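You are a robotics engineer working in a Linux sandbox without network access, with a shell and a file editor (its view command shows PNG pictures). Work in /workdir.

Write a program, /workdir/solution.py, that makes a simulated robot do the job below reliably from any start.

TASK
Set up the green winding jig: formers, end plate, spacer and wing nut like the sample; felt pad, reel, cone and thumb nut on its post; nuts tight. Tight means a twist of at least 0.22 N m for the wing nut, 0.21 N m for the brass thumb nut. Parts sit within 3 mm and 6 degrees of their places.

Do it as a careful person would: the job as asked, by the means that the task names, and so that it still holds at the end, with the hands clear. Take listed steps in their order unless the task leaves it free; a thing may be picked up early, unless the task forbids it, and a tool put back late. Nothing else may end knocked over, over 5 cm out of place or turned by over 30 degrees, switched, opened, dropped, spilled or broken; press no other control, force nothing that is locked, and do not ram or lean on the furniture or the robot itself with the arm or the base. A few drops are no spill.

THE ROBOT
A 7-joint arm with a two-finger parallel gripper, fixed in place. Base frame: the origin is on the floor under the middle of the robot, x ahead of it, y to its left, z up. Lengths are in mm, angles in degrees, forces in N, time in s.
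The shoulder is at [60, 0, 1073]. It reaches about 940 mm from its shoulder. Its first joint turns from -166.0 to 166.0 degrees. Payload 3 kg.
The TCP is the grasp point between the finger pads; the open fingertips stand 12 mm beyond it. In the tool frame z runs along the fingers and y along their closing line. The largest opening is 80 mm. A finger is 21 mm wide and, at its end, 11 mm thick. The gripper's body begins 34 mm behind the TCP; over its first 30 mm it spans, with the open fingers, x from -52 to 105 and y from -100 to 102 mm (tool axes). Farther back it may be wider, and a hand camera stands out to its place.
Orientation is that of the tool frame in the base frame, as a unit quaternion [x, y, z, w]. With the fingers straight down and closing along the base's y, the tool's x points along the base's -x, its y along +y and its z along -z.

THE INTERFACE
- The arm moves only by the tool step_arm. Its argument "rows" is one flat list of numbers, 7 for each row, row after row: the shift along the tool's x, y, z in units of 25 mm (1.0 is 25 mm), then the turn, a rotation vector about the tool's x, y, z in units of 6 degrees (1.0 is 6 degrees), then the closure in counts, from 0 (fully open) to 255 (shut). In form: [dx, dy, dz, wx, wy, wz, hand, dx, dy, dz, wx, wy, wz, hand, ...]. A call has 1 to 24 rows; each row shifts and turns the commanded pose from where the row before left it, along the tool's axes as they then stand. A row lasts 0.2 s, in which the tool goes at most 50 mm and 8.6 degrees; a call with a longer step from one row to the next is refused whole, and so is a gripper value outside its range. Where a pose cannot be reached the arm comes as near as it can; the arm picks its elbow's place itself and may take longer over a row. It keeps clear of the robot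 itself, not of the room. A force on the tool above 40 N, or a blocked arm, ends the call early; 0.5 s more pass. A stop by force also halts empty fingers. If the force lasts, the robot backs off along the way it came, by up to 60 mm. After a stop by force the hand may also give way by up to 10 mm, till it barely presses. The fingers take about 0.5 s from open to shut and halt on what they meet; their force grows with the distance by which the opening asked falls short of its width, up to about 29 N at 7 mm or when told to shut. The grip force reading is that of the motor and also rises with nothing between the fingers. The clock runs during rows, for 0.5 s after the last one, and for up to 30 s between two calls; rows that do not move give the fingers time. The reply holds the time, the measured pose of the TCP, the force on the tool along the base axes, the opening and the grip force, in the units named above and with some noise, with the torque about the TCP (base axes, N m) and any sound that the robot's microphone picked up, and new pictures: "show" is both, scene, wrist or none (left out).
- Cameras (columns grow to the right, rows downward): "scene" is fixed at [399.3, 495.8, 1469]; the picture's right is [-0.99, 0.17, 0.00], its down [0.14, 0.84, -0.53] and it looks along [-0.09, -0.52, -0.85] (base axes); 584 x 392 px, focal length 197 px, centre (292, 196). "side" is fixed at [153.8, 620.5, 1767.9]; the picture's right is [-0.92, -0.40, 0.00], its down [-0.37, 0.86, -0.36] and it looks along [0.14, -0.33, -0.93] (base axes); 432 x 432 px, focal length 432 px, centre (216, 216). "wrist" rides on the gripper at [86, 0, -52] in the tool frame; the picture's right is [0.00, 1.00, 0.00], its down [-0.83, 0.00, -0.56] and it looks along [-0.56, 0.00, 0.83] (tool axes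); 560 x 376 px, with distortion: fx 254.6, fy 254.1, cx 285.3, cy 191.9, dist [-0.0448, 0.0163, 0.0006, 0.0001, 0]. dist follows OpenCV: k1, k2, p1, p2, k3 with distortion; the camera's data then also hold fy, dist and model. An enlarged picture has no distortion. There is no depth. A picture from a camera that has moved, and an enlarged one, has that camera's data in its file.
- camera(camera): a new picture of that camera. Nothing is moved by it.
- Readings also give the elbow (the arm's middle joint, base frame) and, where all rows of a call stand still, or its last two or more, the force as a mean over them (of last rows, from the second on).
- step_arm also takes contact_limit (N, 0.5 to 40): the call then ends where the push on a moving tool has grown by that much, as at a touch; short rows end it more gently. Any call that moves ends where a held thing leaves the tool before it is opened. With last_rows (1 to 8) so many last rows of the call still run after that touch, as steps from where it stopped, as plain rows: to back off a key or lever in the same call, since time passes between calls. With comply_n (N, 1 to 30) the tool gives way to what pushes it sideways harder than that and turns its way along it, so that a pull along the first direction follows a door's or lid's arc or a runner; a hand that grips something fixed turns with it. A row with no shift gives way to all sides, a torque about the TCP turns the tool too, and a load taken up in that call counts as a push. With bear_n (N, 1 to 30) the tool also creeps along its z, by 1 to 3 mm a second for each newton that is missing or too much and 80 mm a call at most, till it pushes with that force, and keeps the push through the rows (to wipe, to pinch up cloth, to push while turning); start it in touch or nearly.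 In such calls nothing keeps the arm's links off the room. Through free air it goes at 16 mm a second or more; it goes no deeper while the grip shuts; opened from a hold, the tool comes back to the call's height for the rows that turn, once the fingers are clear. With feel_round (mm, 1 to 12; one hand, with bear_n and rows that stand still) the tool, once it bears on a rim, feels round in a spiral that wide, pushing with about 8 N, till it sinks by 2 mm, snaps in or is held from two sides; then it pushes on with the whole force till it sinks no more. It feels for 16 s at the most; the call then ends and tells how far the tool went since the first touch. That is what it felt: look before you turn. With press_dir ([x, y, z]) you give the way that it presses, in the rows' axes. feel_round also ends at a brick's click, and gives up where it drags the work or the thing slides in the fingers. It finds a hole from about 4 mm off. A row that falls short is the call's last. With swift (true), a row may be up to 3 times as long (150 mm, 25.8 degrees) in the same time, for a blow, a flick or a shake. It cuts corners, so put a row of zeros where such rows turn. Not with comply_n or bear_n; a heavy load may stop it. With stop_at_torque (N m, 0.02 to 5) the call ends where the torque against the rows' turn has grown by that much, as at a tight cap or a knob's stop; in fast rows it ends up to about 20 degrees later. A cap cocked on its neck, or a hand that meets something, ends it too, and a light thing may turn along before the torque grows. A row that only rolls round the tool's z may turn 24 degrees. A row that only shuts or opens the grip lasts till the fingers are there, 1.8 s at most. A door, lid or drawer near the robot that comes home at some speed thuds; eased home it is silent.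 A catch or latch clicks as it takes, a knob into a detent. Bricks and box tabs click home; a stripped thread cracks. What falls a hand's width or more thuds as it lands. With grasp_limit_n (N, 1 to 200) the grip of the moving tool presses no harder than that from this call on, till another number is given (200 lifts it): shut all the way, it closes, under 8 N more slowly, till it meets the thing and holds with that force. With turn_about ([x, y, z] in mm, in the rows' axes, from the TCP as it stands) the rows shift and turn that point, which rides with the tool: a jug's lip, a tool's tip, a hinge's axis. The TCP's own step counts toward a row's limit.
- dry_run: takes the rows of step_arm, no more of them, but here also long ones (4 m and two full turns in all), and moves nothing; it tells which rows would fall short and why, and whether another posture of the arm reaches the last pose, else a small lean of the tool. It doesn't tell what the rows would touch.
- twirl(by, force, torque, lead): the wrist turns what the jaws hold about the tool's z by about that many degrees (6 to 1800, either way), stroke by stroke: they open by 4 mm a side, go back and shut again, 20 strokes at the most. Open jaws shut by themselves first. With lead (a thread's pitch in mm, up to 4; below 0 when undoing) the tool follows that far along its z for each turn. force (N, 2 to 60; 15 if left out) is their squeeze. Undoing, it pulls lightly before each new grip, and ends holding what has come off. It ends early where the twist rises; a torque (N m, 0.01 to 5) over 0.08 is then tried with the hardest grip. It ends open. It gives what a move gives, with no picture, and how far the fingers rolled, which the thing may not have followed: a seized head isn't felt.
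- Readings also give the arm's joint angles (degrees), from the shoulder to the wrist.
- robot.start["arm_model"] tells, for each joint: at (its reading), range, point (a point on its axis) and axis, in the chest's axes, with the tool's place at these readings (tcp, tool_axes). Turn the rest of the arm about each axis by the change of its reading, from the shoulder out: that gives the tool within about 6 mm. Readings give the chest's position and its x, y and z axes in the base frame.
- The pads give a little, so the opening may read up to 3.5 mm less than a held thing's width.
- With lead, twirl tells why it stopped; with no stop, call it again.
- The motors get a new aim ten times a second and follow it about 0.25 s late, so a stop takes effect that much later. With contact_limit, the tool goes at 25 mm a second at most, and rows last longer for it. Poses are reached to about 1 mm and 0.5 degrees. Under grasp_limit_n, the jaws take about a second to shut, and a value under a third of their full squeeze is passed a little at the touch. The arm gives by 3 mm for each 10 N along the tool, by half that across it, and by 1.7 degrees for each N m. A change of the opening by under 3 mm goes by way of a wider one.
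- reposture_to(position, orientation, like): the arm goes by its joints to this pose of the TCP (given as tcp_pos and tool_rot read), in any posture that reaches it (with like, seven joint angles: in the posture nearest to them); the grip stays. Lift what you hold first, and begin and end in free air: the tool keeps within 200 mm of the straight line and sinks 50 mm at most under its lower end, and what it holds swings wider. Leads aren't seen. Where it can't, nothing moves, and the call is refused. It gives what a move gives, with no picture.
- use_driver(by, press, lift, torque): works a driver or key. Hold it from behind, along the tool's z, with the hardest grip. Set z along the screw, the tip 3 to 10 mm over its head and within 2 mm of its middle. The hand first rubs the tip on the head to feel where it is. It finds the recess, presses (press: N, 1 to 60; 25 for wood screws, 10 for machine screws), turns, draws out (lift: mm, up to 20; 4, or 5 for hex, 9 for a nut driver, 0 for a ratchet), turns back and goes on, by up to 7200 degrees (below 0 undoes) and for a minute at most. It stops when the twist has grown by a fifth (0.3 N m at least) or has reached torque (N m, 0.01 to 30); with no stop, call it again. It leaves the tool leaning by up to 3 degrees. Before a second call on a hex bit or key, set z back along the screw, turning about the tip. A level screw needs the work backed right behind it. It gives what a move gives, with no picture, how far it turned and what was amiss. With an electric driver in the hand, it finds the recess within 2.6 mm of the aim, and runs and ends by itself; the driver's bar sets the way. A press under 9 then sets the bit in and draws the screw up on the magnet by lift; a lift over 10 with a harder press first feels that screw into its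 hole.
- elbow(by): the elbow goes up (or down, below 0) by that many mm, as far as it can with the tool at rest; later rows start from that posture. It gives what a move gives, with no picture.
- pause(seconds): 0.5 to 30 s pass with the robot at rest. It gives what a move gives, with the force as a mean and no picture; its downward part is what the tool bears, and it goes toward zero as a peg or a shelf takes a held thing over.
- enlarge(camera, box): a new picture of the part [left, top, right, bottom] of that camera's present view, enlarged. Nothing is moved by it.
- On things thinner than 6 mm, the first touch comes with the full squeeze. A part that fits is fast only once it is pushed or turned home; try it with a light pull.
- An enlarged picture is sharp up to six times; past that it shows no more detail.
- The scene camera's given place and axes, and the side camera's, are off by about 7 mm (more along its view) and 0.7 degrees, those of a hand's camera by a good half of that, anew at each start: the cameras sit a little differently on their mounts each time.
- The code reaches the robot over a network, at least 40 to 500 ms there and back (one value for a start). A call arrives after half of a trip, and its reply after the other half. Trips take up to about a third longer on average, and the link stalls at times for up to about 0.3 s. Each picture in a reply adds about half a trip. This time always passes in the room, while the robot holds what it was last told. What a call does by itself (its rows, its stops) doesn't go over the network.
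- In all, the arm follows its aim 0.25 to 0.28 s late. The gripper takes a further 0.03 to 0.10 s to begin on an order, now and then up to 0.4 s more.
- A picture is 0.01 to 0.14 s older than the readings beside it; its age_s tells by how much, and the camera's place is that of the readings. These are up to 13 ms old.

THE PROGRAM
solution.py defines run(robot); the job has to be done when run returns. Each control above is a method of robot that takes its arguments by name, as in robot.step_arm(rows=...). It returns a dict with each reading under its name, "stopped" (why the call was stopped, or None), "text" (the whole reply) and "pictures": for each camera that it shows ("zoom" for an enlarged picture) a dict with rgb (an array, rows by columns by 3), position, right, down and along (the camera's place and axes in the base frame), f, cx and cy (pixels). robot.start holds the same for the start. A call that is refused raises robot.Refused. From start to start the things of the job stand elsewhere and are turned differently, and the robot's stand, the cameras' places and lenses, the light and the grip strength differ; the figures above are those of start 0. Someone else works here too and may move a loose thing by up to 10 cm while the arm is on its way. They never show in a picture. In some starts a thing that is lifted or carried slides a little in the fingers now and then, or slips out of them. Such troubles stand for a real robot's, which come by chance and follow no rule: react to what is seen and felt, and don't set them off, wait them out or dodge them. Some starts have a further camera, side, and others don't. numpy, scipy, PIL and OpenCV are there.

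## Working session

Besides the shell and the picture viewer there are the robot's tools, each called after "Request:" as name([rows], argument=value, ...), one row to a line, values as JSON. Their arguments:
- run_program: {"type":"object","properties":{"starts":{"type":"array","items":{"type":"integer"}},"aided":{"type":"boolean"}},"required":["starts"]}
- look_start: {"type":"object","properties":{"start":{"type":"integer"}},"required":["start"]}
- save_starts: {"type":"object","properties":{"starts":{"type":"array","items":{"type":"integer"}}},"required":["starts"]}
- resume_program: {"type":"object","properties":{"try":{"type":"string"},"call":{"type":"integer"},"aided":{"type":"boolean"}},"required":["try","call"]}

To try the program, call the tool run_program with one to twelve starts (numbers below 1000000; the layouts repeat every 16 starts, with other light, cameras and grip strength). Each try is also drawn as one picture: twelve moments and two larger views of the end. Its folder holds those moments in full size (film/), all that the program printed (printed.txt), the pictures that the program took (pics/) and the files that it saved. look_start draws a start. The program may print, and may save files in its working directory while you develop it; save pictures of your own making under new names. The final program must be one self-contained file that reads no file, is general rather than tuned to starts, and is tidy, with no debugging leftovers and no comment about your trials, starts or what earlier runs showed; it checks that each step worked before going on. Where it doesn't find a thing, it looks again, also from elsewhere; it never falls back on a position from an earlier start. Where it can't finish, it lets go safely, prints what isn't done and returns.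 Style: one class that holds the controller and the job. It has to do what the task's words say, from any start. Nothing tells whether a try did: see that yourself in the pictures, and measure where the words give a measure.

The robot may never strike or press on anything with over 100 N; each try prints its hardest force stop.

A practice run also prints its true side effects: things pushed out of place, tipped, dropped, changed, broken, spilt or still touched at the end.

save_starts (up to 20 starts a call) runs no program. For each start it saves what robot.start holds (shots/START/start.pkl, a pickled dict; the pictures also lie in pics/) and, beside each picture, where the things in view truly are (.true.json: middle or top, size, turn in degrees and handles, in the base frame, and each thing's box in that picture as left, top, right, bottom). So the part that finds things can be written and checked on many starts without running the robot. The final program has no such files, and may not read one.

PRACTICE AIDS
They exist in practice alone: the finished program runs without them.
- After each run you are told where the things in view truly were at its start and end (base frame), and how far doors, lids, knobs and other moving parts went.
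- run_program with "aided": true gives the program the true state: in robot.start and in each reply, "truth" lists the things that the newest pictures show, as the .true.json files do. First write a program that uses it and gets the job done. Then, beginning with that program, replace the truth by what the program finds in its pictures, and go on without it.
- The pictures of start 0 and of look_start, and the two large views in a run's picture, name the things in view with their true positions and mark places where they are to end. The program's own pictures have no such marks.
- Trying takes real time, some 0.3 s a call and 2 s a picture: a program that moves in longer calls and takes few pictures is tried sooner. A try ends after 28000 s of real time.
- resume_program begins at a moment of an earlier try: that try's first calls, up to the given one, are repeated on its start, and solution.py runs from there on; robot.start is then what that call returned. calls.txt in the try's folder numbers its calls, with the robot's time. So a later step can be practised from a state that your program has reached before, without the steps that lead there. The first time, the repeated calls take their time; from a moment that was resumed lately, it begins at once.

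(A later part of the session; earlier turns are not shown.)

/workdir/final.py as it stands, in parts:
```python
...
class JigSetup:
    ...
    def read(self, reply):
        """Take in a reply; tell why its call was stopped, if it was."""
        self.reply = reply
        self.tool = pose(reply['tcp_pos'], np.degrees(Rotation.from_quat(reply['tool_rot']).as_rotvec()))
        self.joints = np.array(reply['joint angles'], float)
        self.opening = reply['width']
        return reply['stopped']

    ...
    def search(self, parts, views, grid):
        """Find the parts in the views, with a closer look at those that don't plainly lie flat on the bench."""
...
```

```bash
cd /workdir && grep -v "err \[" runs/034_start95/log.txt | awk '/#556 /{f=1} f' | cut -c1-200 | grep -v "step [16]  t" | head -120; cat vv.py; python3 vv.py 034_95:134 135 136 138 139 140
```

```text
           #556 step 4  t1057 <640.6 41.4 905.9 y-143.9 t0.1> F [0.1, -0.2, 0.4] Tz 0.02 w 42.1 0.1 q [21, 19, -17, 120, 8, 42, -38]  
           > look_again thumb nut [<640.9 41.9 842.1 y-180.0 t0.0> <640.9 41.9 844.1 y-180.0 t0.0> <640.9 41.9 846.1 y-180.0 t0.0> <640.9 41.9 848.1 y-180.0 t0.0> <640.9 41.9 850.1 y-180.0 t0.0> <640.
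             = sweep  [<639.3 40.3 842.1 y-180.0 t0.0> <638.5 39.5 844.1 y-180.0 t0.0>]
             = fit [view138] {frame=<638.9 40.3 842.1 y-180.0 t0.0> support=0.60 evidence=39.77}
             = fit [view138] {frame=<638.1 39.7 844.1 y-180.0 t0.0> support=0.60 evidence=40.93}
           < look_again [{frame=<638.1 39.7 844.1 y-180.0 t0.0> support=0.60 evidence=40.93} view138] cpu 0.1 real 1295
           > height_on_pin thumb nut 
           < height_on_pin -2.59 cpu 0.0 real 1295
         < look_at_pin None cpu 0.1 real 1295
       < leave_nut None cpu 0.1 real 1295
       > install thumb nut 
         > height_on_pin thumb nut 
         < height_on_pin -2.59 cpu 0.0 real 1295
       < install True cpu 0.0 real 1295
       > grip_nut thumb nut 
         > height_on_pin thumb nut 
         < height_on_pin -2.59 cpu 0.0 real 1295
         #558 step 4  t1059 <640.9 42.6 1006.0 y-143.9 t0.1> F [-0.2, 0.4, 0.1] Tz -0.02 w 42.1 0.0 q [21, 10, -18, 116, 4, 54, -35]  
         #559 repo 0  t1062 <640.7 41.5 1005.2 y-23.9 t0.2> F [-1.0, -0.8, 0.2] Tz -0.02 w 42.1 0.0 q [5, 10, -1, 116, 0, 54, -152]  
         #561 step 3  t1065 <641.3 40.9 890.0 y-24.0 t0.2> F [0.5, 0.2, 1.0] Tz -0.01 w 42.1 0.0 q [4, 20, 0, 120, 0, 39, -152]  
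         > lower <640.9 41.9 859.6 y-24.0 t0.0> 
           #562 step 7 {'contact_limit': 4} t1067 <641.3 41.6 858.9 y-24.0 t0.2> F [-0.9, 0.0, -0.3] Tz -0.01 w 42.1 0.1 q [4, 24, 0, 120, 0, 36, -152]  
         < lower -0.65 cpu 0.0 real 1301
       < grip_nut True cpu 0.0 real 1303
       > turn_on thumb nut 5 
         #564 step 6 {'stop_at_torque': 0.15} t1070 <639.6 41.9 858.8 y-156.2 t0.2> F [-4.0, -0.1, 2.3] Tz 0.02 w 28.6 23.8 q [27, 26, -22, 120, 16, 37, -31]  
         #568 step 6 {'stop_at_torque': 0.15} t1077 <640.2 41.7 859.4 y-156.0 t0.3> F [-1.2, 1.1, 0.9] Tz -0.01 w 27.9 24.5 q [26, 26, -22, 120, 16, 37, -31]  
         #572 step 6 {'stop_at_torque': 0.15} t1083 <640.5 41.9 859.5 y-156.2 t0.2> F [-3.0, 0.5, 1.7] Tz 0.03 w 28.5 24.1 q [27, 26, -23, 120, 16, 37, -31]  
         #576 step 6 {'stop_at_torque': 0.15} t1089 <640.4 42.0 859.0 y-156.5 t0.4> F [-2.9, -1.0, 1.2] Tz -0.01 w 28.3 23.8 q [25, 26, -21, 120, 14, 37, -29]  
         #580 step 6 {'stop_at_torque': 0.15} t1096 <640.5 42.3 859.4 y-156.1 t0.2> F [-1.3, -0.1, 1.2] Tz 0.01 w 28.0 24.1 q [23, 25, -19, 120, 14, 37, -29]  
         #584 step 6 {'stop_at_torque': 0.15} t1102 <639.4 41.8 859.7 y-156.2 t0.4> F [-4.2, -0.2, 1.3] Tz 0.01 w 28.7 24.0 q [25, 25, -20, 120, 14, 37, -29]  
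         #588 step 6 {'stop_at_torque': 0.15} t1109 <639.9 41.9 859.6 y-156.5 t0.3> F [-3.6, -0.1, 0.9] Tz -0.03 w 27.9 23.9 q [23, 25, -19, 120, 14, 37, -29]  
         #592 step 6 {'stop_at_torque': 0.15} t1116 <640.3 42.0 859.4 y-156.2 t0.1> F [-3.2, -0.2, 2.4] Tz 0.03 w 28.4 24.0 q [23, 25, -19, 120, 13, 37, -29]  
         #596 step 6 {'stop_at_torque': 0.15} t1122 <640.2 41.8 859.5 y-156.1 t0.1> F [0.7, 0.0, -0.3] Tz -0.03 w 28.3 24.2 q [22, 25, -18, 120, 12, 36, -28]  
         #600 step 6 {'stop_at_torque': 0.15} t1129 <640.1 41.7 859.1 y-156.3 t0.4> F [-3.5, 1.2, -0.5] Tz 0.02 w 28.5 23.4 q [23, 25, -19, 120, 14, 37, -29]  
         #604 step 6 {'stop_at_torque': 0.15} t1135 <640.2 41.6 859.7 y-144.5 t0.3> F [-2.0, -0.6, -0.5] Tz -0.01 w 28.6 23.9 q [20, 25, -16, 120, 12, 37, -40]  
       < turn_on False cpu 0.2 real 1392
       > leave_nut thumb nut 
         > look_at_pin thumb nut 
           #606 step 4  t1138 <640.6 42.0 904.7 y-143.9 t0.3> F [-0.7, -0.1, 0.6] Tz 0.02 w 41.4 0.1 q [21, 20, -17, 120, 9, 42, -38]  
           > look_again thumb nut [<640.9 41.9 842.1 y-180.0 t0.0> <640.9 41.9 844.1 y-180.0 t0.0> <640.9 41.9 846.1 y-180.0 t0.0> <640.9 41.9 848.1 y-180.0 t0.0> <640.9 41.9 850.1 y-180.0 t0.0> <640.
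             = sweep  [<639.3 40.3 842.1 y-180.0 t0.0> <638.5 39.5 844.1 y-180.0 t0.0>]
             = fit [view139] {frame=<639.0 40.0 842.1 y-180.0 t0.0> support=0.61 evidence=41.18}
             = fit [view139] {frame=<638.1 39.3 844.1 y-180.0 t0.0> support=0.59 evidence=39.04}
           < look_again [{frame=<639.0 40.0 842.1 y-180.0 t0.0> support=0.61 evidence=41.18} view139] cpu 0.1 real 1395
           > height_on_pin thumb nut 
           < height_on_pin -3.38 cpu 0.0 real 1395
         < look_at_pin None cpu 0.1 real 1395
       < leave_nut None cpu 0.1 real 1395
       > install thumb nut 
         > height_on_pin thumb nut 
         < height_on_pin -3.38 cpu 0.0 real 1395
       < install True cpu 0.0 real 1395
       > grip_nut thumb nut 
         > height_on_pin thumb nut 
         < height_on_pin -3.38 cpu 0.0 real 1395
         #608 step 4  t1140 <641.9 41.4 1004.9 y-143.7 t0.2> F [0.1, 0.6, -0.2] Tz 0.01 w 41.4 0.0 q [22, 10, -18, 116, 4, 54, -35]  
         #609 repo 0  t1144 <640.7 41.9 1005.8 y-24.1 t0.3> F [-0.3, 0.1, 0.4] Tz -0.01 w 41.4 0.0 q [7, 10, -3, 116, 0, 54, -152]  
         #611 step 3  t1146 <640.8 42.6 889.8 y-24.2 t0.3> F [0.7, -0.1, 0.0] Tz 0.0 w 41.4 0.1 q [3, 20, 1, 120, -1, 40, -151]  
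         > lower <640.9 41.9 859.6 y-24.0 t0.0> 
           #612 step 7 {'contact_limit': 4} t1149 <640.6 41.9 859.8 y-24.2 t0.3> F [0.1, -0.2, 0.0] Tz 0.01 w 41.4 0.1 q [3, 24, 1, 120, -1, 36, -151]  
         < lower 0.25 cpu 0.0 real 1401
       < grip_nut True cpu 0.0 real 1403
       > turn_on thumb nut 5 
         #614 step 6 {'stop_at_torque': 0.15} t1152 <640.2 41.8 859.9 y-156.2 t0.2> F [-3.7, -0.1, 1.6] Tz -0.03 w 28.7 23.9 q [25, 25, -21, 120, 15, 37, -30]  
         #618 step 6 {'stop_at_torque': 0.15} t1158 <640.1 41.9 860.0 y-155.9 t0.1> F [-3.0, 1.6, 1.4] Tz -0.03 w 28.2 24.3 q [25, 25, -21, 120, 15, 37, -30]  
         #622 step 6 {'stop_at_torque': 0.15} t1164 <640.3 41.9 859.3 y-156.3 t0.3> F [-2.0, 1.9, 0.1] Tz 0.0 w 28.8 24.2 q [26, 26, -22, 120, 16, 37, -30]  
         #626 step 6 {'stop_at_torque': 0.15} t1170 <640.3 41.6 859.5 y-156.3 t0.3> F [-1.1, 1.8, -0.5] Tz 0.01 w 28.1 24.3 q [26, 26, -22, 120, 15, 37, -30]  
         #630 step 6 {'stop_at_torque': 0.15} t1177 <640.4 41.6 859.1 y-156.3 t0.1> F [-2.3, 1.4, -0.1] Tz 0.0 w 28.2 24.1 q [26, 26, -22, 120, 15, 37, -30]  
         #634 step 6 {'stop_at_torque': 0.15} t1184 <639.9 41.9 859.2 y-156.2 t0.2> F [-4.6, -0.3, 1.2] Tz 0.02 w 28.8 24.0 q [26, 26, -22, 120, 15, 37, -30]  
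         #638 step 6 {'stop_at_torque': 0.15} t1190 <640.1 42.0 859.5 y-156.2 t0.0> F [-4.4, -0.6, 1.1] Tz -0.05 w 27.9 23.8 q [26, 25, -22, 120, 15, 37, -30]  
         #642 step 6 {'stop_at_torque': 0.15} t1196 <640.2 41.6 859.6 y-156.2 t0.2> F [-3.2, 3.2, 1.1] Tz -0.02 w 28.7 24.0 q [27, 26, -22, 120, 16, 37, -30]  
         #646 step 6 {'stop_at_torque': 0.15} t1203 <639.8 42.0 859.3 y-156.5 t0.3> F [-5.3, -1.2, -0.6] Tz 0.0 w 28.4 24.0 q [25, 25, -21, 120, 15, 37, -30]  
         #650 step 6 {'stop_at_torque': 0.15} t1210 <640.3 41.9 859.5 y-156.1 t0.3> F [-3.9, -0.2, 0.9] Tz 0.01 w 28.2 24.1 q [23, 25, -19, 120, 14, 37, -29]  
         #654 step 6 {'stop_at_torque': 0.15} t1216 <640.2 41.9 859.5 y-144.4 t0.1> F [0.8, 0.3, 0.5] Tz -0.02 w 28.7 24.4 q [22, 25, -18, 120, 13, 37, -40]  
       < turn_on False cpu 0.2 real 1504
       > leave_nut thumb nut 
         > look_at_pin thumb nut 
           #656 step 4  t1220 <641.0 42.3 904.6 y-143.9 t0.1> F [-0.6, -0.3, 0.1] Tz -0.02 w 41.8 0.0 q [23, 20, -20, 120, 10, 42, -38]  
           > look_again thumb nut [<640.9 41.9 842.1 y-180.0 t0.0> <640.9 41.9 844.1 y-180.0 t0.0> <640.9 41.9 846.1 y-180.0 t0.0> <640.9 41.9 848.1 y-180.0 t0.0> <640.9 41.9 850.1 y-180.0 t0.0> <640.
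             = sweep  [<639.3 40.3 842.1 y-180.0 t0.0> <638.5 39.5 844.1 y-180.0 t0.0>]
             = fit [view140] {frame=<639.0 40.1 842.1 y-180.0 t0.0> support=0.58 evidence=37.70}
             = fit [view140] {frame=<638.2 39.4 844.1 y-180.0 t0.0> support=0.59 evidence=38.26}
           < look_again [{frame=<638.2 39.4 844.1 y-180.0 t0.0> support=0.59 evidence=38.26} view140] cpu 0.1 real 1508
           > height_on_pin thumb nut 
           < height_on_pin -2.69 cpu 0.0 real 1508
         < look_at_pin None cpu 0.1 real 1508
       < leave_nut None cpu 0.1 real 1508
     < tighten False cpu 1.0 real 1508
   < work None cpu 121.3 real 1508
   #659 step 4  t1223 <640.8 41.3 1004.3 y-143.9 t0.1> F [0.1, -0.5, -0.7] Tz 0.0 w 79.8 0.0 q [24, 10, -21, 116, 4, 54, -35]  
 < run None cpu 121.3 real 1510
 END real 1510 cpu 122
# vv.py dir:n dir:n ... -> tmp/vv.png   (dir like 025_0)
exec(open('/workdir/off.py').read())
ims=[]; d=None
for a in sys.argv[1:]:
    if ':' in a: d,a=a.split(':'); d='/workdir/runs/'+d.replace('_','_start')
    if a.endswith('.png'): im=cv2.imread(d+'/'+a)
    else: im=draw(load('%s/v%03d.pkl'%(d,int(a)))['view'],[])
    im=cv2.resize(im,(int(im.shape[1]*300/im.shape[0]),300),interpolation=cv2.INTER_AREA)
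    cv2.putText(im,d.split('start')[-1]+':'+a,(4,18),0,.6,(0,255,255),2); ims.append(im)
W=max(i.shape[1] for i in ims); C=3 if len(ims)!=4 and len(ims)!=8 else (2 if len(ims)==4 else 4)
ims=[np.pad(i,((0,0),(0,W-i.shape[1]),(0,0))) for i in ims]
while len(ims)%C: ims.append(0*ims[0])
cv2.imwrite('/workdir/tmp/vv.png',np.vstack([np.hstack(ims[i:i+C]) for i in range(0,len(ims),C)]))
```

View /workdir/tmp/vv.png

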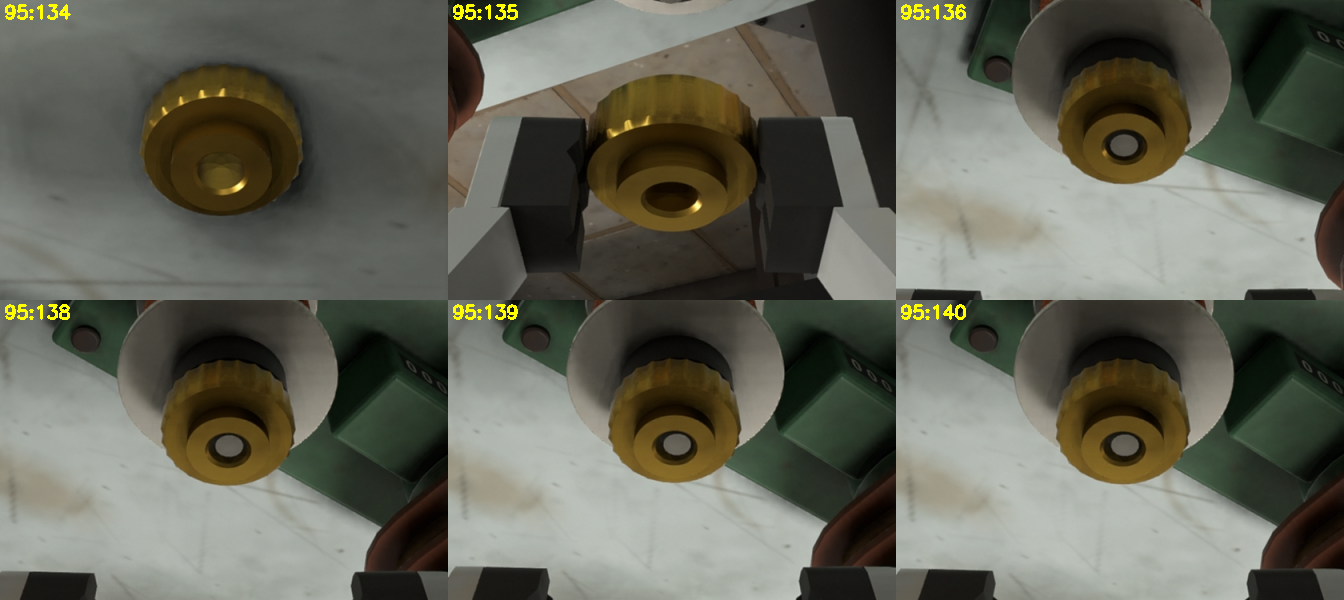

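```bash
cd /workdir && grep -v "err \[" runs/034_start95/log.txt | awk '/> clear_the_way/{f=1} /< clear_the_way/{f=0} f' | cut -c1-190 | awk '/> pick_up thumb/{g=1} g' | grep -v "= fit\|= sweep\|#[0-9]* step [1-4]  t\|repo" | head -150
```

```text
       > pick_up thumb nut 
         > plan_grasp thumb nut array 
         < plan_grasp {tool=<682.7 232.4 783.5 y-66.5 t20.9> hold=<6.6 -2.0 16.6 y-142.4 t41.4> span=32.03 opening=46.03 cost=14.76} cpu 0.7 real 236
         > look_again thumb nut [<681.6 224.7 767.2 y91.5 t45.5>] reach=6
         < look_again [{frame=<681.0 224.6 767.2 y91.5 t45.5> support=0.91 evidence=85.40} view39] cpu 0.0 real 244
         > lower <682.1 232.3 783.5 y-66.5 t20.9> 
           #94 step 12 {'contact_limit': 4} t185 <682.3 232.5 783.2 y-66.5 t20.9> F [1.1, -0.3, 1.2] Tz -0.05 w 45.6 0.0 q [21, 55, 0, 74, -1, 72, -92]  
         < lower -0.26 cpu 0.0 real 247
       < pick_up True cpu 0.8 real 249
       > set_down  
         > free_spots thumb nut 
         < free_spots array cpu 0.1 real 250
         > carry <718.0 -190.6 779.3 y-66.5 t33.0> array 
           > route [682.1, 232.3, 783.5] [718.0, -190.6, 779.3] 15.71 
           < route array cpu 0.1 real 250
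           #96 step 22  t190 <774.3 191.5 896.9 y-67.5 t18.0> F [-0.7, 0.1, -0.8] Tz -0.01 w 28.5 23.9 q [13, 72, 2, 25, 3, 100, -99]  
         < carry True cpu 0.1 real 254
         > lower <718.0 -190.6 779.3 y-66.5 t33.0> 
           #98 step 20 {'contact_limit': 4} t195 <767.1 147.7 821.9 y-67.5 t17.9> F [0.8, 0.7, -0.1] Tz -0.03 w 28.5 23.8 q [10, 64, 1, 52, 2, 82, -103]  
         < lower 42.56 cpu 0.0 real 262
         > examine thumb nut [717.9, -185.6, 760.1] 
           > view_round [717.9, -185.6, 779.1] 47.71 array 3 
             #100 step 6  t198 <771.4 202.0 914.6 y-67.3 t17.6> F [-0.5, 0.0, 0.1] Tz 0.0 w 42.6 0.1 q [14, 70, 3, 28, 1, 100, -98]  
           < view_round [view40 view41 view42] cpu 0.1 real 276
         < examine False cpu 3.5 real 280
       < set_down None cpu 3.9 real 280
       > find thumb nut 
         > examine_stacks thumb nut [] 
         < examine_stacks None cpu 0.0 real 280
         > view_from_above [[807.9, -185.6, 760.1] [717.9, -95.6, 760.1] [627.9, -185.6, 760.1] [717.9, -275.6, 760.1]] 
         < view_from_above [view43 view44 view45 view46] cpu 0.2 real 299
         > search [thumb nut] [view43 view44 view45 view46] {matrix=<537.9 -365.6 760.1 y0.0 t0.0> size=[240 240] cell=1.50} 
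           > examine thumb nut [591.9, -299.6, 760.1] 
             > view_round [591.9, -299.6, 779.1] 47.71 array 3 
             < view_round [view47 view48 view49] cpu 0.1 real 307
           < examine False cpu 4.3 real 312
           > examine thumb nut [641.4, -307.1, 760.1] 
             > view_round [641.4, -307.1, 779.1] 47.71 array 3 
             < view_round [view50 view51 view52] cpu 0.1 real 323
           < examine False cpu 3.8 real 326
           > examine thumb nut [801.9, -155.6, 760.1] 
             > view_round [801.9, -155.6, 779.1] 47.71 array 3 
             < view_round [view53 view54 view55] cpu 0.1 real 339
           < examine False cpu 3.5 real 343
           > examine thumb nut [611.4, -197.6, 760.1] 
             > view_round [611.4, -197.6, 779.1] 47.71 array 3 
             < view_round [view56 view57 view58] cpu 0.1 real 355
           < examine False cpu 3.5 real 358
         < search None cpu 15.2 real 358
         > survey  
           > view_from_above [[570.6, 396.5, 760.1] [750.6, 396.6, 760.1] [930.6, 396.6, 760.1] [930.7, 220.6, 760.1] [750.7, 220.6, 760.1] [570.7, 220.5, 760.1] [570.7, 44.5, 760.1] ..18] 
           < view_from_above [view59 view60 view61 view62 view63 view64 view65 ..12] cpu 0.6 real 397
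         < survey [view59 view60 view61 view62 view63 view64 view65 ..12] cpu 0.6 real 397
         > map_bench [view59 view60 view61 view62 view63 view64 view65 ..12] 
           > search [thumb nut] [view59 view60 view61 view62 view63 view64 view65 ..12] {matrix=<1066.1 -647.5 760.1 y90.0 t0.0> size=[800 420] cell=1.50} 
             > examine thumb nut [765.8, 105.4, 760.1] 
               > view_round [765.8, 105.4, 779.1] 47.71 array 3 
               < view_round [view71 view72 view73] cpu 0.1 real 413
               = has_colour  True
             < examine True cpu 5.0 real 418
           < search None cpu 5.8 real 418
         < map_bench None cpu 6.9 real 419
         > examine_stacks thumb nut [[largest former large former small former smallest former end plate spacer wing nut] [felt pad reel cone thumb nut]] 
         < examine_stacks None cpu 0.0 real 419
       < find True cpu 22.8 real 419
       > is_in_the_way thumb nut 
       < is_in_the_way True cpu 0.0 real 419
       > pick_up thumb nut 
         > plan_grasp thumb nut array 
         < plan_grasp {tool=<766.7 106.4 775.5 y-175.0 t10.0> hold=<0.6 -0.1 1.3 y-30.5 t10.9> span=28.25 opening=42.25 cost=26.81} cpu 0.9 real 420
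         #173 step 5  t334 <765.7 106.7 820.7 y-175.0 t10.1> F [0.1, 0.7, -0.5] Tz 0.02 w 42.8 0.1 q [7, 53, 2, 72, 0, 64, 3]  
         > look_again thumb nut [<765.8 106.3 774.3 y-145.1 t1.1>] reach=6
         < look_again [{frame=<765.4 105.9 774.3 y-145.1 t1.1> support=0.78 evidence=103.94} view74] cpu 0.1 real 430
         > lower <766.3 106.1 775.5 y-175.0 t10.0> 
           #176 step 10 {'contact_limit': 4} t338 <766.7 106.1 775.2 y-175.1 t10.0> F [0.8, -0.5, 0.0] Tz 0.04 w 42.8 0.1 q [7, 58, 1, 70, 0, 62, 3]  
         < lower -0.27 cpu 0.0 real 433
       < pick_up True cpu 1.0 real 434
       > set_down  
         > free_spots thumb nut 
         < free_spots array cpu 0.2 real 434
         > carry <720.8 -189.8 781.8 y-55.0 t33.0> array 
           > route [766.3, 106.1, 775.5] [720.8, -189.8, 781.8] 15.71 
           < route array cpu 0.0 real 435
           #178 step 24  t342 <744.3 50.0 835.6 y-153.0 t2.2> F [1.1, -2.2, 1.4] Tz -0.02 w 0.0 18.6 q [1, 42, 4, 92, -4, 48, -20] stopped in row 8: the held thing left the tool; the command
             STOPTEXT stopped in row 8: the held thing left the tool; the commanded pose is now the measured one
           #179 step 5  t344 <743.5 52.5 1003.1 y-152.9 t2.4> F [0.4, 0.0, -0.5] Tz -0.02 w 0.0 18.7 q [0, 29, 5, 87, -3, 66, -21]  
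         < carry False cpu 0.1 real 439
       < set_down None cpu 0.4 real 439
       > find thumb nut 
         > examine_stacks thumb nut [] 
         < examine_stacks None cpu 0.0 real 439
         > view_from_above [[834.3, 50.0, 760.1] [744.3, 140.0, 760.1] [654.3, 50.0, 760.1] [744.3, -40.0, 760.1]] 
         < view_from_above [view75 view76 view77 view78] cpu 0.2 real 452
         > search [thumb nut] [view75 view76 view77 view78] {matrix=<564.3 -130.0 760.1 y0.0 t0.0> size=[240 240] cell=1.50} 
           = has_colour  True
         < search None cpu 0.1 real 453
       < find True cpu 0.3 real 453
       > is_in_the_way thumb nut 
         > plan_grasp thumb nut array 
         < plan_grasp {tool=<765.1 103.1 777.6 y-175.7 t0.0> hold=<0.0 -0.0 17.5 y180.0 t0.0> span=28.00 opening=42.00 cost=1.23} cpu 0.5 real 453
         > plan_grasp thumb nut array 
         < plan_grasp {tool=<765.1 103.1 777.6 y-175.7 t0.0> hold=<0.0 -0.0 17.5 y180.0 t0.0> span=28.00 opening=42.00 cost=2.52} cpu 0.7 real 454
       < is_in_the_way False cpu 1.4 real 454
       > is_in_the_way wing nut 
         > plan_grasp wing nut array 
         < plan_grasp {tool=<726.2 -461.3 777.3 y-158.6 t33.0> hold=<9.4 0.0 14.5 y180.0 t33.0> span=15.80 opening=29.80 cost=6.44} cpu 0.6 real 455
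         > plan_grasp wing nut array 
         < plan_grasp {tool=<726.2 -461.3 777.3 y-158.6 t33.0> hold=<9.4 0.0 14.5 y180.0 t33.0> span=15.80 opening=29.80 cost=6.44} cpu 0.5 real 456
       < is_in_the_way False cpu 1.3 real 456
       > is_in_the_way spacer 
         > plan_grasp spacer array 
         < plan_grasp {tool=<726.9 152.2 776.7 y-0.8 t10.0> hold=<2.9 0.0 16.4 y-90.0 t10.0> span=21.40 opening=35.40 cost=5.73} cpu 0.9 real 457
         > plan_grasp spacer array 
         < plan_grasp {tool=<732.8 152.1 776.7 y-0.8 t10.0> hold=<-2.9 0.0 17.4 y-90.0 t10.0> span=21.40 opening=35.40 cost=8.56} cpu 2.1 real 459
       < is_in_the_way False cpu 3.1 real 459
       > is_in_the_way large former 
         > plan_grasp large former array 
         < plan_grasp {tool=<569.4 -76.1 776.1 y-107.1 t0.0> hold=<-0.0 0.0 16.0 y0.0 t0.0> span=48.00 opening=62.00 cost=0.00} cpu 0.2 real 459
         > plan_grasp large former array 
         < plan_grasp {tool=<569.4 -76.1 776.1 y-107.1 t0.0> hold=<-0.0 0.0 16.0 y0.0 t0.0> span=48.00 opening=62.00 cost=0.00} cpu 0.2 real 460
       < is_in_the_way False cpu 0.5 real 460
       > is_in_the_way smallest former 
         > plan_grasp smallest former array 
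         < plan_grasp {tool=<632.7 -198.6 776.1 y178.6 t0.0> hold=<0.0 0.0 16.0 y0.0 t0.0> span=32.00 opening=46.00 cost=0.44} cpu 0.2 real 460
         > plan_grasp smallest former array 
         < plan_grasp {tool=<632.7 -198.6 776.1 y178.6 t0.0> hold=<0.0 0.0 16.0 y0.0 t0.0> span=32.00 opening=46.00 cost=0.44} cpu 0.2 real 460
       < is_in_the_way False cpu 0.5 real 460
       > is_in_the_way small former 
         > plan_grasp small former array 
         < plan_grasp {tool=<782.6 -142.3 776.1 y137.3 t0.0> hold=<0.0 0.0 16.0 y-0.0 t0.0> span=40.00 opening=54.00 cost=1.23} cpu 0.2 real 460
         > plan_grasp small former array 
         < plan_grasp {tool=<782.6 -142.3 776.1 y137.3 t0.0> hold=<0.0 0.0 16.0 y-0.0 t0.0> span=40.00 opening=54.00 cost=1.23} cpu 0.2 real 461
       < is_in_the_way False cpu 0.5 real 461
       > is_in_the_way end plate 
         > plan_grasp end plate array 
         < plan_grasp {tool=<787.9 -24.8 773.6 y-150.9 t0.0> hold=<0.0 0.0 13.5 y-0.0 t0.0> span=46.00 opening=60.00 cost=0.79} cpu 0.2 real 461
         > plan_grasp end plate array 
         < plan_grasp {tool=<787.9 -24.8 773.6 y-150.9 t0.0> hold=<0.0 0.0 13.5 y-0.0 t0.0> span=46.00 opening=60.00 cost=0.79} cpu 0.2 real 461
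       < is_in_the_way False cpu 0.5 real 461
       > is_in_the_way felt pad 
         > plan_grasp felt pad array 
         < plan_grasp {tool=<589.4 -430.3 773.6 y-166.5 t0.0> hold=<0.0 0.0 13.5 y105.0 t0.0> span=44.49 opening=58.49 cost=0.00} cpu 0.4 real 461
         > plan_grasp felt pad array 
         < plan_grasp {tool=<589.4 -430.3 773.6 y-166.5 t0.0> hold=<0.0 0.0 13.5 y105.0 t0.0> span=44.49 opening=58.49 cost=0.00} cpu 0.4 real 462
       < is_in_the_way False cpu 0.9 real 462
```

```bash
cd /workdir && grep -A1 "#9[5-9] " runs/034_start95/log.txt | cut -c1-200; sed -n 94,100p runs/034_start95/calls.txt | cut -c1-600; python3 - <<'EOF'
import glob,re,ast,numpy as np
for f in sorted(glob.glob('/workdir/runs/03[04]_start*/log.txt')):
    L=open(f).read().split('\n')
    for i,l in enumerate(L):
        m=re.match(r'\s*err (\[.*?\]) (\[.*?\])',l)
        if m:
            a,b=map(ast.literal_eval,m.groups())
            if np.linalg.norm(a)>4 or np.linalg.norm(b)>2.5: print(f[14:26],a,b,L[i-1].strip()[:170])
EOF
```

```text
         #95 step 1  t187 <682.3 232.8 783.2 y-66.5 t20.9> F [-1.2, -0.1, 0.3] Tz 0.06 w 28.5 24.1 q [21, 55, 0, 74, -1, 72, -92]  
           err [0.2, 0.5, -0.3] [-0.1, -0.0, 0.0]
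--
           #96 step 22  t190 <774.3 191.5 896.9 y-67.5 t18.0> F [-0.7, 0.1, -0.8] Tz -0.01 w 28.5 23.9 q [13, 72, 2, 25, 3, 100, -99]  
             err [56.3, 382.1, 61.8] [-29.8, 4.4, 4.8]
--
         #97 step 1  t190 <772.5 196.1 905.3 y-67.6 t18.1> F [0.6, 0.5, -0.2] Tz -0.01 w 28.5 24.0 q [14, 71, 2, 26, 2, 100, -99]  
           err [54.5, 386.7, 30.5] [-29.8, 4.6, 4.7]
--
           #98 step 20 {'contact_limit': 4} t195 <767.1 147.7 821.9 y-67.5 t17.9> F [0.8, 0.7, -0.1] Tz -0.03 w 28.5 23.8 q [10, 64, 1, 52, 2, 82, -103]  
             err [49.1, 338.3, 42.6] [-30.1, 4.3, 4.7]
--
         #99 step 1  t196 <767.0 148.1 822.1 y-67.4 t17.8> F [-1.3, 0.2, -0.2] Tz 0.02 w 42.6 0.1 q [10, 64, 1, 52, 2, 82, -103]  
           err [49.0, 338.7, 42.8] [-30.1, 4.2, 4.8]
94 185.2 s step_arm
95 186.9 s step_arm
96 189.5 s step_arm
97 190.4 s step_arm
98 195.2 s step_arm
99 196.4 s step_arm
100 198.0 s step_arm
030_start33/ [-2.7, 3.2, -2.3] [0.2, 0.0, 0.1] #291 step 6  t528 <561.9 168.3 1002.3 y-115.7 t39.8> F [0.5, 0.2, -0.2] Tz 0.0 w 56.4 0.0 q [19, 20, 9, 101, -25, 93, -29]
030_start35/ [-4.0, 1.3, 0.7] [0.0, -0.1, 0.1] #117 step 5  t196 <576.7 303.8 1005.6 y-133.7 t0.1> F [-0.6, 0.3, 0.0] Tz 0.02 w 79.8 0.0 q [28, 12, 3, 112, -1, 55, -15]
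030_start35/ [-4.8, -5.8, -3.4] [0.8, 0.3, 0.5] #211 step 4  t359 <405.0 491.5 933.7 y-134.9 t4.3> F [0.4, -1.1, 0.7] Tz -0.01 w 59.0 0.1 q [38, 21, 18, 112, -6, 53, 14]
030_start35/ [-4.0, -5.8, -2.8] [0.9, 0.2, 0.4] #213 step 3  t361 <405.8 491.5 1002.1 y-135.0 t4.2> F [-0.1, 0.2, -0.2] Tz -0.01 w 59.0 0.1 q [37, 16, 19, 108, -4, 61, 13]
030_start35/ [7.8, 4.9, 16.3] [2.5, -3.8, 0.4] #510 step 5  t1180 <804.9 235.9 835.7 y149.4 t4.6> F [-3.8, -0.2, 23.1] Tz 0.32 w 57.9 0.0 q [18, 58, -1, 65, 2, 53, 46]
030_start35/ [6.8, 4.9, 15.4] [2.6, -4.0, 0.5] #512 step 1  t1181 <803.2 236.8 834.8 y149.5 t4.8> F [-3.1, 3.2, 21.4] Tz 0.31 w 57.9 0.0 q [18, 57, -1, 66, 2, 52, 46]
030_start35/ [3.3, -2.3, -0.5] [0.0, -0.1, 0.0] #652 step 3  t1402 <496.4 410.9 1004.4 y20.9 t0.3> F [-1.1, 0.5, -0.3] Tz 0.02 w 33.1 0.0 q [40, 13, 3, 112, -1, 55, -157]
030_start39/ [-1.6, 4.6, 2.1] [0.0, -0.0, 0.0] #86 step 6  t142 <374.0 -539.2 1006.9 y-123.6 t0.2> F [0.5, -0.9, 0.1] Tz -0.01 w 42.1 0.0 q [-42, 17, -19, 106, 7, 58, -121]
030_start39/ [3.3, 0.1, -2.3] [-0.0, -0.1, 0.3] #132 step 1  t221 <535.2 -301.8 947.5 y135.3 t0.1> F [1.1, 0.3, -0.5] Tz -0.03 w 38.9 22.1 q [-40, 12, 8, 123, -2, 45, 14]
030_start39/ [1.1, -2.3, -3.2] [0.2, 0.1, 0.2] #158 step 5  t264 <546.5 -436.8 816.1 y-56.2 t0.3> F [-0.7, -0.2, 0.4] Tz 0.01 w 74.1 0.0 q [-42, 38, 0, 103, 0, 39, -166]
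030_start39/ [0.2, 4.2, 0.3] [0.1, -0.1, 0.1] #169 step 6  t284 <288.4 -496.2 1005.1 y-64.9 t0.1> F [0.3, -0.2, -1.3] Tz -0.01 w 61.2 0.0 q [-56, 4, -9, 124, 1, 52, -181]
030_start39/ [2.3, 3.4, -0.6] [-0.2, 0.1, 0.1] #249 step 2  t423 <534.2 -298.5 947.4 y137.7 t0.2> F [0.4, -0.1, 0.2] Tz 0.01 w 38.3 0.0 q [-34, 11, 2, 124, -1, 45, 11]
030_start39/ [2.8, -2.7, 1.9] [-0.1, 0.0, -0.0] #313 step 4  t531 <199.7 -768.4 849.7 y150.1 t0.1> F [0.0, -0.1, -1.0] Tz 0.01 w 67.8 0.2 q [-78, 60, -2, 58, 2, 62, -51]
030_start39/ [-3.7, -0.9, -2.0] [0.0, -0.2, -0.1] #346 step 5  t590 <372.1 -543.7 821.3 y18.9 t0.2> F [0.3, -0.3, 0.0] Tz 0.0 w 42.9 0.0 q [-58, 34, -3, 110, 3, 36, 99]
030_start40/ [-2.8, -2.9, 0.0] [-0.3, 0.4, -0.2] #155 step 8 {'bear_n': 3} t260 <336.6 494.9 919.1 y-139.5 t0.4> F [-8.0, -5.0, 3.2] Tz -0.04 w 15.3 35.7 q [52, 15, 8, 123, -3, 42, 22]
030_start40/ [-2.9, -2.8, 0.0] [-0.3, 0.4, -0.3] #156 step 1  t261 <336.5 495.0 919.1 y-139.6 t0.4> F [-0.3, 0.8, 0.6] Tz -0.02 w 29.1 0.0 q [52, 15, 8, 123, -3, 42, 22]
030_start44/ [-3.9, -0.9, 0.2] [-0.0, 0.1, 0.2] #69 step 5  t158 <300.8 728.6 822.4 y-138.2 t0.1> F [0.0, 0.2, -0.9] Tz 0.01 w 62.4 0.0 q [72, 58, -1, 64, 1, 57, 29]
030_start44/ [-1.8, -3.8, -0.9] [-0.1, -0.1, 0.1] #142 step 5  t320 <302.8 572.4 821.3 y71.7 t0.1> F [-0.4, 0.1, 0.6] Tz -0.01 w 50.9 0.1 q [66, 33, 1, 111, -1, 36, -184]
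030_start44/ [-2.5, 3.7, 0.7] [0.1, -0.1, -0.1] #235 step 1  t506 <352.3 639.0 822.6 y-48.0 t10.0> F [-0.8, 0.0, 0.0] Tz -0.05 w 15.3 26.7 q [64, 47, 4, 84, -15, 54, -56]
030_start44/ [-2.5, 2.5, 3.3] [-0.1, 0.0, -0.1] #247 step 5  t531 <355.1 635.5 823.0 y-48.3 t0.1> F [0.0, 1.3, 0.1] Tz -0.03 w 29.1 0.1 q [63, 45, 2, 90, -2, 46, -66]
030_start44/ [-1.8, 2.3, 3.2] [0.0, 0.1, -0.2] #249 step 1  t533 <356.0 635.6 822.9 y-47.8 t0.1> F [-0.7, -0.6, -0.5] Tz 0.02 w 29.1 0.0 q [63, 45, 2, 90, -2, 46, -66]
030_start44/ [-1.3, 4.0, 0.3] [-0.0, 0.0, -0.0] #331 step 10 {'contact_limit': 4} t716 <360.1 630.4 806.0 y-60.1 t30.0> F [-0.8, 0.2, -2.7] Tz 0.0 w 52.6 26.9 q [68, 60, 4, 63, -27, 79, -39]
030_start44/ [-1.3, 4.0, 0.5] [-0.0, 0.0, -0.0] #332 step 1  t717 <360.1 630.4 806.2 y-60.1 t30.0> F [0.6, -0.2, 0.8] Tz 0.01 w 66.6 0.0 q [68, 60, 4, 63, -27, 79, -39]
030_start44/ [1.7, -3.5, -1.0] [-0.1, 0.1, 0.1] #354 step 4  t760 <109.1 586.1 1004.2 y20.1 t0.2> F [0.1, -0.5, -0.5] Tz 0.02 w 66.7 0.0 q [75, 11, 10, 115, -2, 55, -113]
030_start44/ [3.1, -0.0, 4.3] [0.2, -0.0, 0.0] #399 step 5  t855 <80.0 688.3 828.0 y62.3 t0.2> F [-0.7, 0.1, -0.4] Tz 0.02 w 43.0 0.0 q [85, 42, 3, 94, -3, 44, -152]
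030_start44/ [-1.1, -1.9, -5.7] [-0.2, -0.1, -0.2] #413 step 3  t879 <106.8 587.5 999.5 y-66.1 t2.3> F [0.1, 0.6, -0.3] Tz 0.0 w 42.5 0.0 q [96, 13, -11, 113, 4, 57, -31]
030_start44/ [0.9, 3.5, 2.3] [0.1, -0.1, -0.2] #497 step 3  t1048 <108.2 593.1 894.1 y65.9 t0.1> F [0.3, -0.1, -0.2] Tz 0.01 w 32.9 0.1 q [81, 22, 5, 118, -3, 41, -159]
034_start83/ [-5.1, -2.8, -5.0] [0.0, -0.1, -0.4] #185 step 4  t320 <404.6 495.0 927.3 y-135.3 t0.1> F [0.3, -0.4, -0.5] Tz 0.0 w 58.8 0.1 q [38, 20, 18, 115, -8, 46, 16]
034_start83/ [-4.4, -2.6, -5.6] [-0.3, 0.0, -0.5] #187 step 3  t322 <405.3 495.2 999.7 y-135.4 t0.3> F [0.4, 0.3, 0.5] Tz 0.01 w 58.8 0.1 q [37, 14, 19, 111, -6, 55, 14]
034_start83/ [-3.7, -1.9, 2.4] [0.0, -0.1, -0.1] #214 step 6  t361 <609.2 282.4 1007.7 y-135.3 t9.9> F [0.8, -0.5, -0.1] Tz -0.01 w 49.6 0.1 q [30, 21, -2, 98, -2, 71, -16]
034_start94/ [2.3, -1.4, 4.3] [-0.1, 0.0, -0.2] #163 step 5  t340 <641.3 -446.1 823.8 y158.2 t0.1> F [-0.2, -1.4, 0.4] Tz 0.0 w 59.8 0.0 q [-38, 50, 0, 79, 0, 50, -16]
034_start94/ [-0.6, 1.0, 4.8] [-0.2, 0.0, -0.0] #266 step 4  t548 <482.0 -420.7 1009.8 y-110.0 t0.2> F [-0.5, -0.3, -0.4] Tz 0.01 w 56.6 0.2 q [-36, 12, -9, 113, 2, 56, -116]
034_start94/ [0.7, 4.0, -3.0] [0.0, -0.0, -0.0] #281 step 4  t580 <476.8 -420.8 1002.0 y-164.8 t0.1> F [-0.3, 0.9, -0.8] Tz 0.03 w 67.5 0.1 q [-65, 12, 20, 114, -5, 55, -57]
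034_start94/ [0.5, 1.1, -4.1] [-0.2, -0.1, 0.0] #369 step 4  t756 <482.5 -421.4 902.7 y-144.8 t0.2> F [-0.3, -0.2, -0.8] Tz -0.01 w 41.8 0.1 q [-35, 21, -10, 117, 5, 42, -84]
034_start95/ [56.3, 382.1, 61.8] [-29.8, 4.4, 4.8] #96 step 22  t190 <774.3 191.5 896.9 y-67.5 t18.0> F [-0.7, 0.1, -0.8] Tz -0.01 w 28.5 23.9 q [13, 72, 2, 25, 3, 100, -99]
034_start95/ [54.5, 386.7, 30.5] [-29.8, 4.6, 4.7] #97 step 1  t190 <772.5 196.1 905.3 y-67.6 t18.1> F [0.6, 0.5, -0.2] Tz -0.01 w 28.5 24.0 q [14, 71, 2, 26, 2, 100, -99]
034_start95/ [49.1, 338.3, 42.6] [-30.1, 4.3, 4.7] #98 step 20 {'contact_limit': 4} t195 <767.1 147.7 821.9 y-67.5 t17.9> F [0.8, 0.7, -0.1] Tz -0.03 w 28.5 23.8 q [10, 64, 1, 52, 2, 82, -103]
034_start95/ [49.0, 338.7, 42.8] [-30.1, 4.2, 4.8] #99 step 1  t196 <767.0 148.1 822.1 y-67.4 t17.8> F [-1.3, 0.2, -0.2] Tz 0.02 w 42.6 0.1 q [10, 64, 1, 52, 2, 82, -103]
034_start95/ [53.4, 392.6, -90.5] [-30.1, 4.0, 4.8] #100 step 6  t198 <771.4 202.0 914.6 y-67.3 t17.6> F [-0.5, 0.0, 0.1] Tz 0.0 w 42.6 0.1 q [14, 70, 3, 28, 1, 100, -98]
034_start95/ [-4.2, 0.1, 0.0] [0.1, 0.7, -0.4] #473 step 6 {'bear_n': 3} t913 <638.2 40.9 863.7 y-156.3 t0.7> F [-12.7, -1.3, 1.8] Tz 0.01 w 28.2 24.0 q [30, 26, -27, 120, 18, 39, -32]
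034_start95/ [-4.3, 0.3, -0.1] [-0.1, 0.8, -0.6] #474 step 1  t915 <638.1 41.1 863.6 y-156.6 t0.8> F [0.7, -0.4, 0.1] Tz 0.0 w 41.9 0.1 q [30, 26, -27, 120, 18, 39, -32]
```

```bash
cd /workdir && cat > st.py <<'EOF'
# supports of look_again by context and part
import glob,re,sys,collections
S=collections.defaultdict(list)
for d in sys.argv[1:]:
    ctx=None
    for l in open(d+'/log.txt'):
        w=l.split()
        if len(w)>1 and w[0]=='>' and w[1] in('pick_up','look_at_pin'): ctx=(w[1],' '.join(w[2:]).replace('largest ','').replace('large ','').replace('smallest ','').replace('small ',''))
        if len(w)>1 and w[0]=='<' and w[1]=='look_again': S[ctx].append((float(re.search(r'support=([\d.]+)',l)[1]),d.split('start')[1]))
for k in sorted(S):
    v=sorted(S[k]); print(k,len(v),'median %.2f'%v[len(v)//2][0],' '.join('%.2f(%s)'%x for x in v[:7]))
EOF
python3 st.py runs/034_start* runs/030_start*; cat ctx.py; python3 ctx.py runs/034_start83 '< pick_up False' 9 0 | cut -c1-210; python3 ctx.py runs/034_start90 '< pick_up False' 9 0 | cut -c1-210;  grep -B3 -A1 REFUSED runs/034_start92/log.txt | cut -c1-300
```

```text
('look_at_pin', 'cone') 16 median 0.85 0.81(82) 0.82(40) 0.83(38) 0.83(39) 0.83(83) 0.84(44) 0.84(81)
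('look_at_pin', 'end plate') 16 median 0.87 0.82(81) 0.83(35) 0.83(92) 0.84(33) 0.84(82) 0.85(37) 0.86(39)
('look_at_pin', 'felt pad') 17 median 0.90 0.56(43) 0.81(37) 0.86(35) 0.86(43) 0.87(82) 0.88(40) 0.88(44)
('look_at_pin', 'former') 64 median 0.81 0.75(33) 0.75(39) 0.75(92) 0.76(39) 0.76(43) 0.77(33) 0.77(33)
('look_at_pin', 'reel') 16 median 0.80 0.73(39) 0.75(82) 0.76(92) 0.77(35) 0.78(83) 0.78(86) 0.79(81)
('look_at_pin', 'spacer') 16 median 0.91 0.87(43) 0.87(44) 0.87(95) 0.88(92) 0.89(81) 0.90(39) 0.91(38)
('look_at_pin', 'thumb nut') 51 median 0.77 0.59(95) 0.60(95) 0.61(95) 0.63(95) 0.70(35) 0.70(38) 0.70(40)
('look_at_pin', 'wing nut') 45 median 0.87 0.57(33) 0.72(81) 0.81(92) 0.82(39) 0.82(90) 0.83(86) 0.83(92)
('pick_up', 'cone') 24 median 0.94 0.83(82) 0.84(95) 0.87(39) 0.89(82) 0.89(92) 0.90(94) 0.93(33)
('pick_up', 'end plate') 22 median 0.80 0.06(95) 0.70(82) 0.72(92) 0.75(35) 0.75(38) 0.75(44) 0.76(82)
('pick_up', 'felt pad') 27 median 0.81 0.01(90) 0.05(83) 0.63(43) 0.73(35) 0.73(82) 0.74(33) 0.77(38)
('pick_up', 'former') 72 median 0.83 0.07(35) 0.66(92) 0.71(82) 0.75(35) 0.75(82) 0.75(92) 0.76(35)
('pick_up', 'reel') 24 median 0.77 0.70(82) 0.71(92) 0.72(35) 0.72(35) 0.73(44) 0.73(82) 0.75(82)
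('pick_up', 'spacer') 18 median 0.87 0.02(44) 0.82(38) 0.83(35) 0.83(44) 0.83(94) 0.84(81) 0.84(95)
('pick_up', 'thumb nut') 29 median 0.78 0.63(33) 0.63(95) 0.66(38) 0.67(37) 0.67(38) 0.67(43) 0.67(44)
('pick_up', 'wing nut') 27 median 0.86 0.81(44) 0.82(43) 0.83(39) 0.83(44) 0.83(95) 0.84(33) 0.84(37)
# ctx.py dir 'pattern' before after : compact context round matches
import re,sys
d,p,b,a=sys.argv[1],sys.argv[2],int(sys.argv[3]),int(sys.argv[4])
def ok(l): 
    s=l.strip(); return s and not s.startswith(('err','STOPTEXT','> lower','< lower','> plan_grasp','> height_on','> look_again','< look_again','> view_round','= sweep')) and ' repo ' not in s
L=[l for l in open(d+'/log.txt').read().split('\n') if ok(l)]
def sh(l):
    l=l.strip(); l=re.sub(r' cpu .*| q \[.*?\]| t\d+(?= <)| Tz \S+|frame=|hold=<.*?> ','',l)
    return l.replace('stopped in row','STOP').replace('support','s').replace('evidence','e').replace("{'contact_limit': 4}",'cl').replace('the force on the tool changed by as much as was ask','touch')[:int(sys.argv[5]) if len(sys.argv)>5 else 135]
for i,l in enumerate(L):
    if re.search(p,l): print('--',d.split('_')[-1]); print('\n'.join(sh(x) for x in L[max(0,i-b):i+a+1]))
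-- start83
< install True
> install felt pad
< height_on_pin None
> pick_up felt pad
< plan_grasp {tool=<798.7 231.5 773.8 y162.6 t0.0> span=44.49 opening=58.49 cost=0.79}
#279 step 2  <411.0 497.0 1002.4 y30.2 t0.2> F [0.3, 0.4, -0.2] w 48.3 0.1
#281 step 1  <798.3 231.6 1005.9 y162.6 t0.0> F [-0.1, 0.3, 0.3] w 58.2 0.0
#282 step 5  <797.6 230.2 820.1 y162.6 t0.0> F [0.1, 0.1, -0.4] w 58.2 0.0
= fit [view64] {<801.5 232.0 760.3 y132.6 t0.0> s=0.05 e=-65.51}
< pick_up False
-- start83
< height_on_pin None
> pick_up felt pad
< plan_grasp {tool=<834.3 289.3 775.4 y-178.8 t10.0> span=44.30 opening=58.30 cost=6.58}
#293 step 1  <834.6 289.4 1005.5 y-178.7 t10.1> F [0.6, -0.2, -0.9] w 57.9 0.1
#294 step 4  <833.8 289.9 835.1 y-178.7 t10.1> F [-0.2, 0.2, -0.5] w 57.9 0.1
= fit [view68] {<834.2 288.8 760.3 y1.2 t0.0> s=0.87 e=112.57}
#296 step 1  <833.8 289.9 835.1 y-178.7 t10.1> F [-0.2, -1.1, -0.8] w 57.9 0.0
#297 step 13 cl <835.3 290.2 829.8 y-178.7 t10.3> F [-1.0, -0.2, 1.4] w 57.9 0.1 STOP 4: touche
#298 step 11 cl <834.6 289.1 829.7 y-178.9 t10.2> F [-0.3, -0.4, 1.2] w 57.9 0.1 STOP 2: touche
< pick_up False
-- start90
< install True
> install felt pad
< height_on_pin None
> pick_up felt pad
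< plan_grasp {tool=<688.8 361.6 773.9 y134.9 t0.0> span=44.30 opening=58.30 cost=0.00}
#231 step 2  <336.4 567.3 1004.9 y-1.8 t0.1> F [-1.1, -0.3, 0.8] w 48.6 0.0
#233 step 1  <688.4 361.9 1005.7 y135.0 t0.2> F [0.1, 0.9, 0.0] w 58.2 0.1
#234 step 5  <689.6 361.1 819.7 y135.0 t0.2> F [-0.7, -1.0, 1.0] w 58.2 0.0
= fit [view52] {<692.8 361.3 760.4 y134.9 t0.0> s=0.01 e=-74.94}
< pick_up False
         > view_from_above [[-243.2, 462.8, 763.0] [-242.7, 642.8, 763.0] [-242.2, 822.8, 763.0] [-66.2, 822.3, 763.0] [-66.7, 642.3, 763.0] [-67.2, 462.3, 763.0] [108.8, 461.9, 763.0] ..18] 
           #16 step 1  t24 <185.2 623.9 1004.6 y-167.7 t44.9> F [0.4, 0.6, 0.1] Tz -0.01 w 79.7 0.1 q [66, 35, 2, 81, 35, 93, 48]  
             err [0.6, -0.0, -0.4] [0.0, -0.1, 0.1]
           # reposture_to REFUSED it found no way there; nothing moved
           #18 repo 0  t27 <-300.0 616.4 1011.8 y25.2 t20.3> F [-0.1, -0.3, -1.0] Tz 0.01 w 79.7 0.2 q [122, 35, 4, 77, -23, 73, -72]  
--
             err [0.1, -0.2, -0.2] [-0.2, 0.1, -0.1]
           #24 repo 0  t32 <-128.8 630.2 1012.2 y11.1 t20.0> F [0.3, 1.0, -0.2] Tz 0.03 w 79.7 0.1 q [108, 24, 4, 94, -23, 67, -69]  
             err [-0.3, 0.1, 0.5] [0.2, 0.0, 0.1]
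           # reposture_to REFUSED it found no way there; nothing moved
           #27 repo 0  t35 <46.3 468.2 1011.9 y-6.2 t20.0> F [0.4, -0.3, -1.0] Tz 0.0 w 79.7 0.1 q [97, -7, 0, 135, -23, 58, -63]  
```

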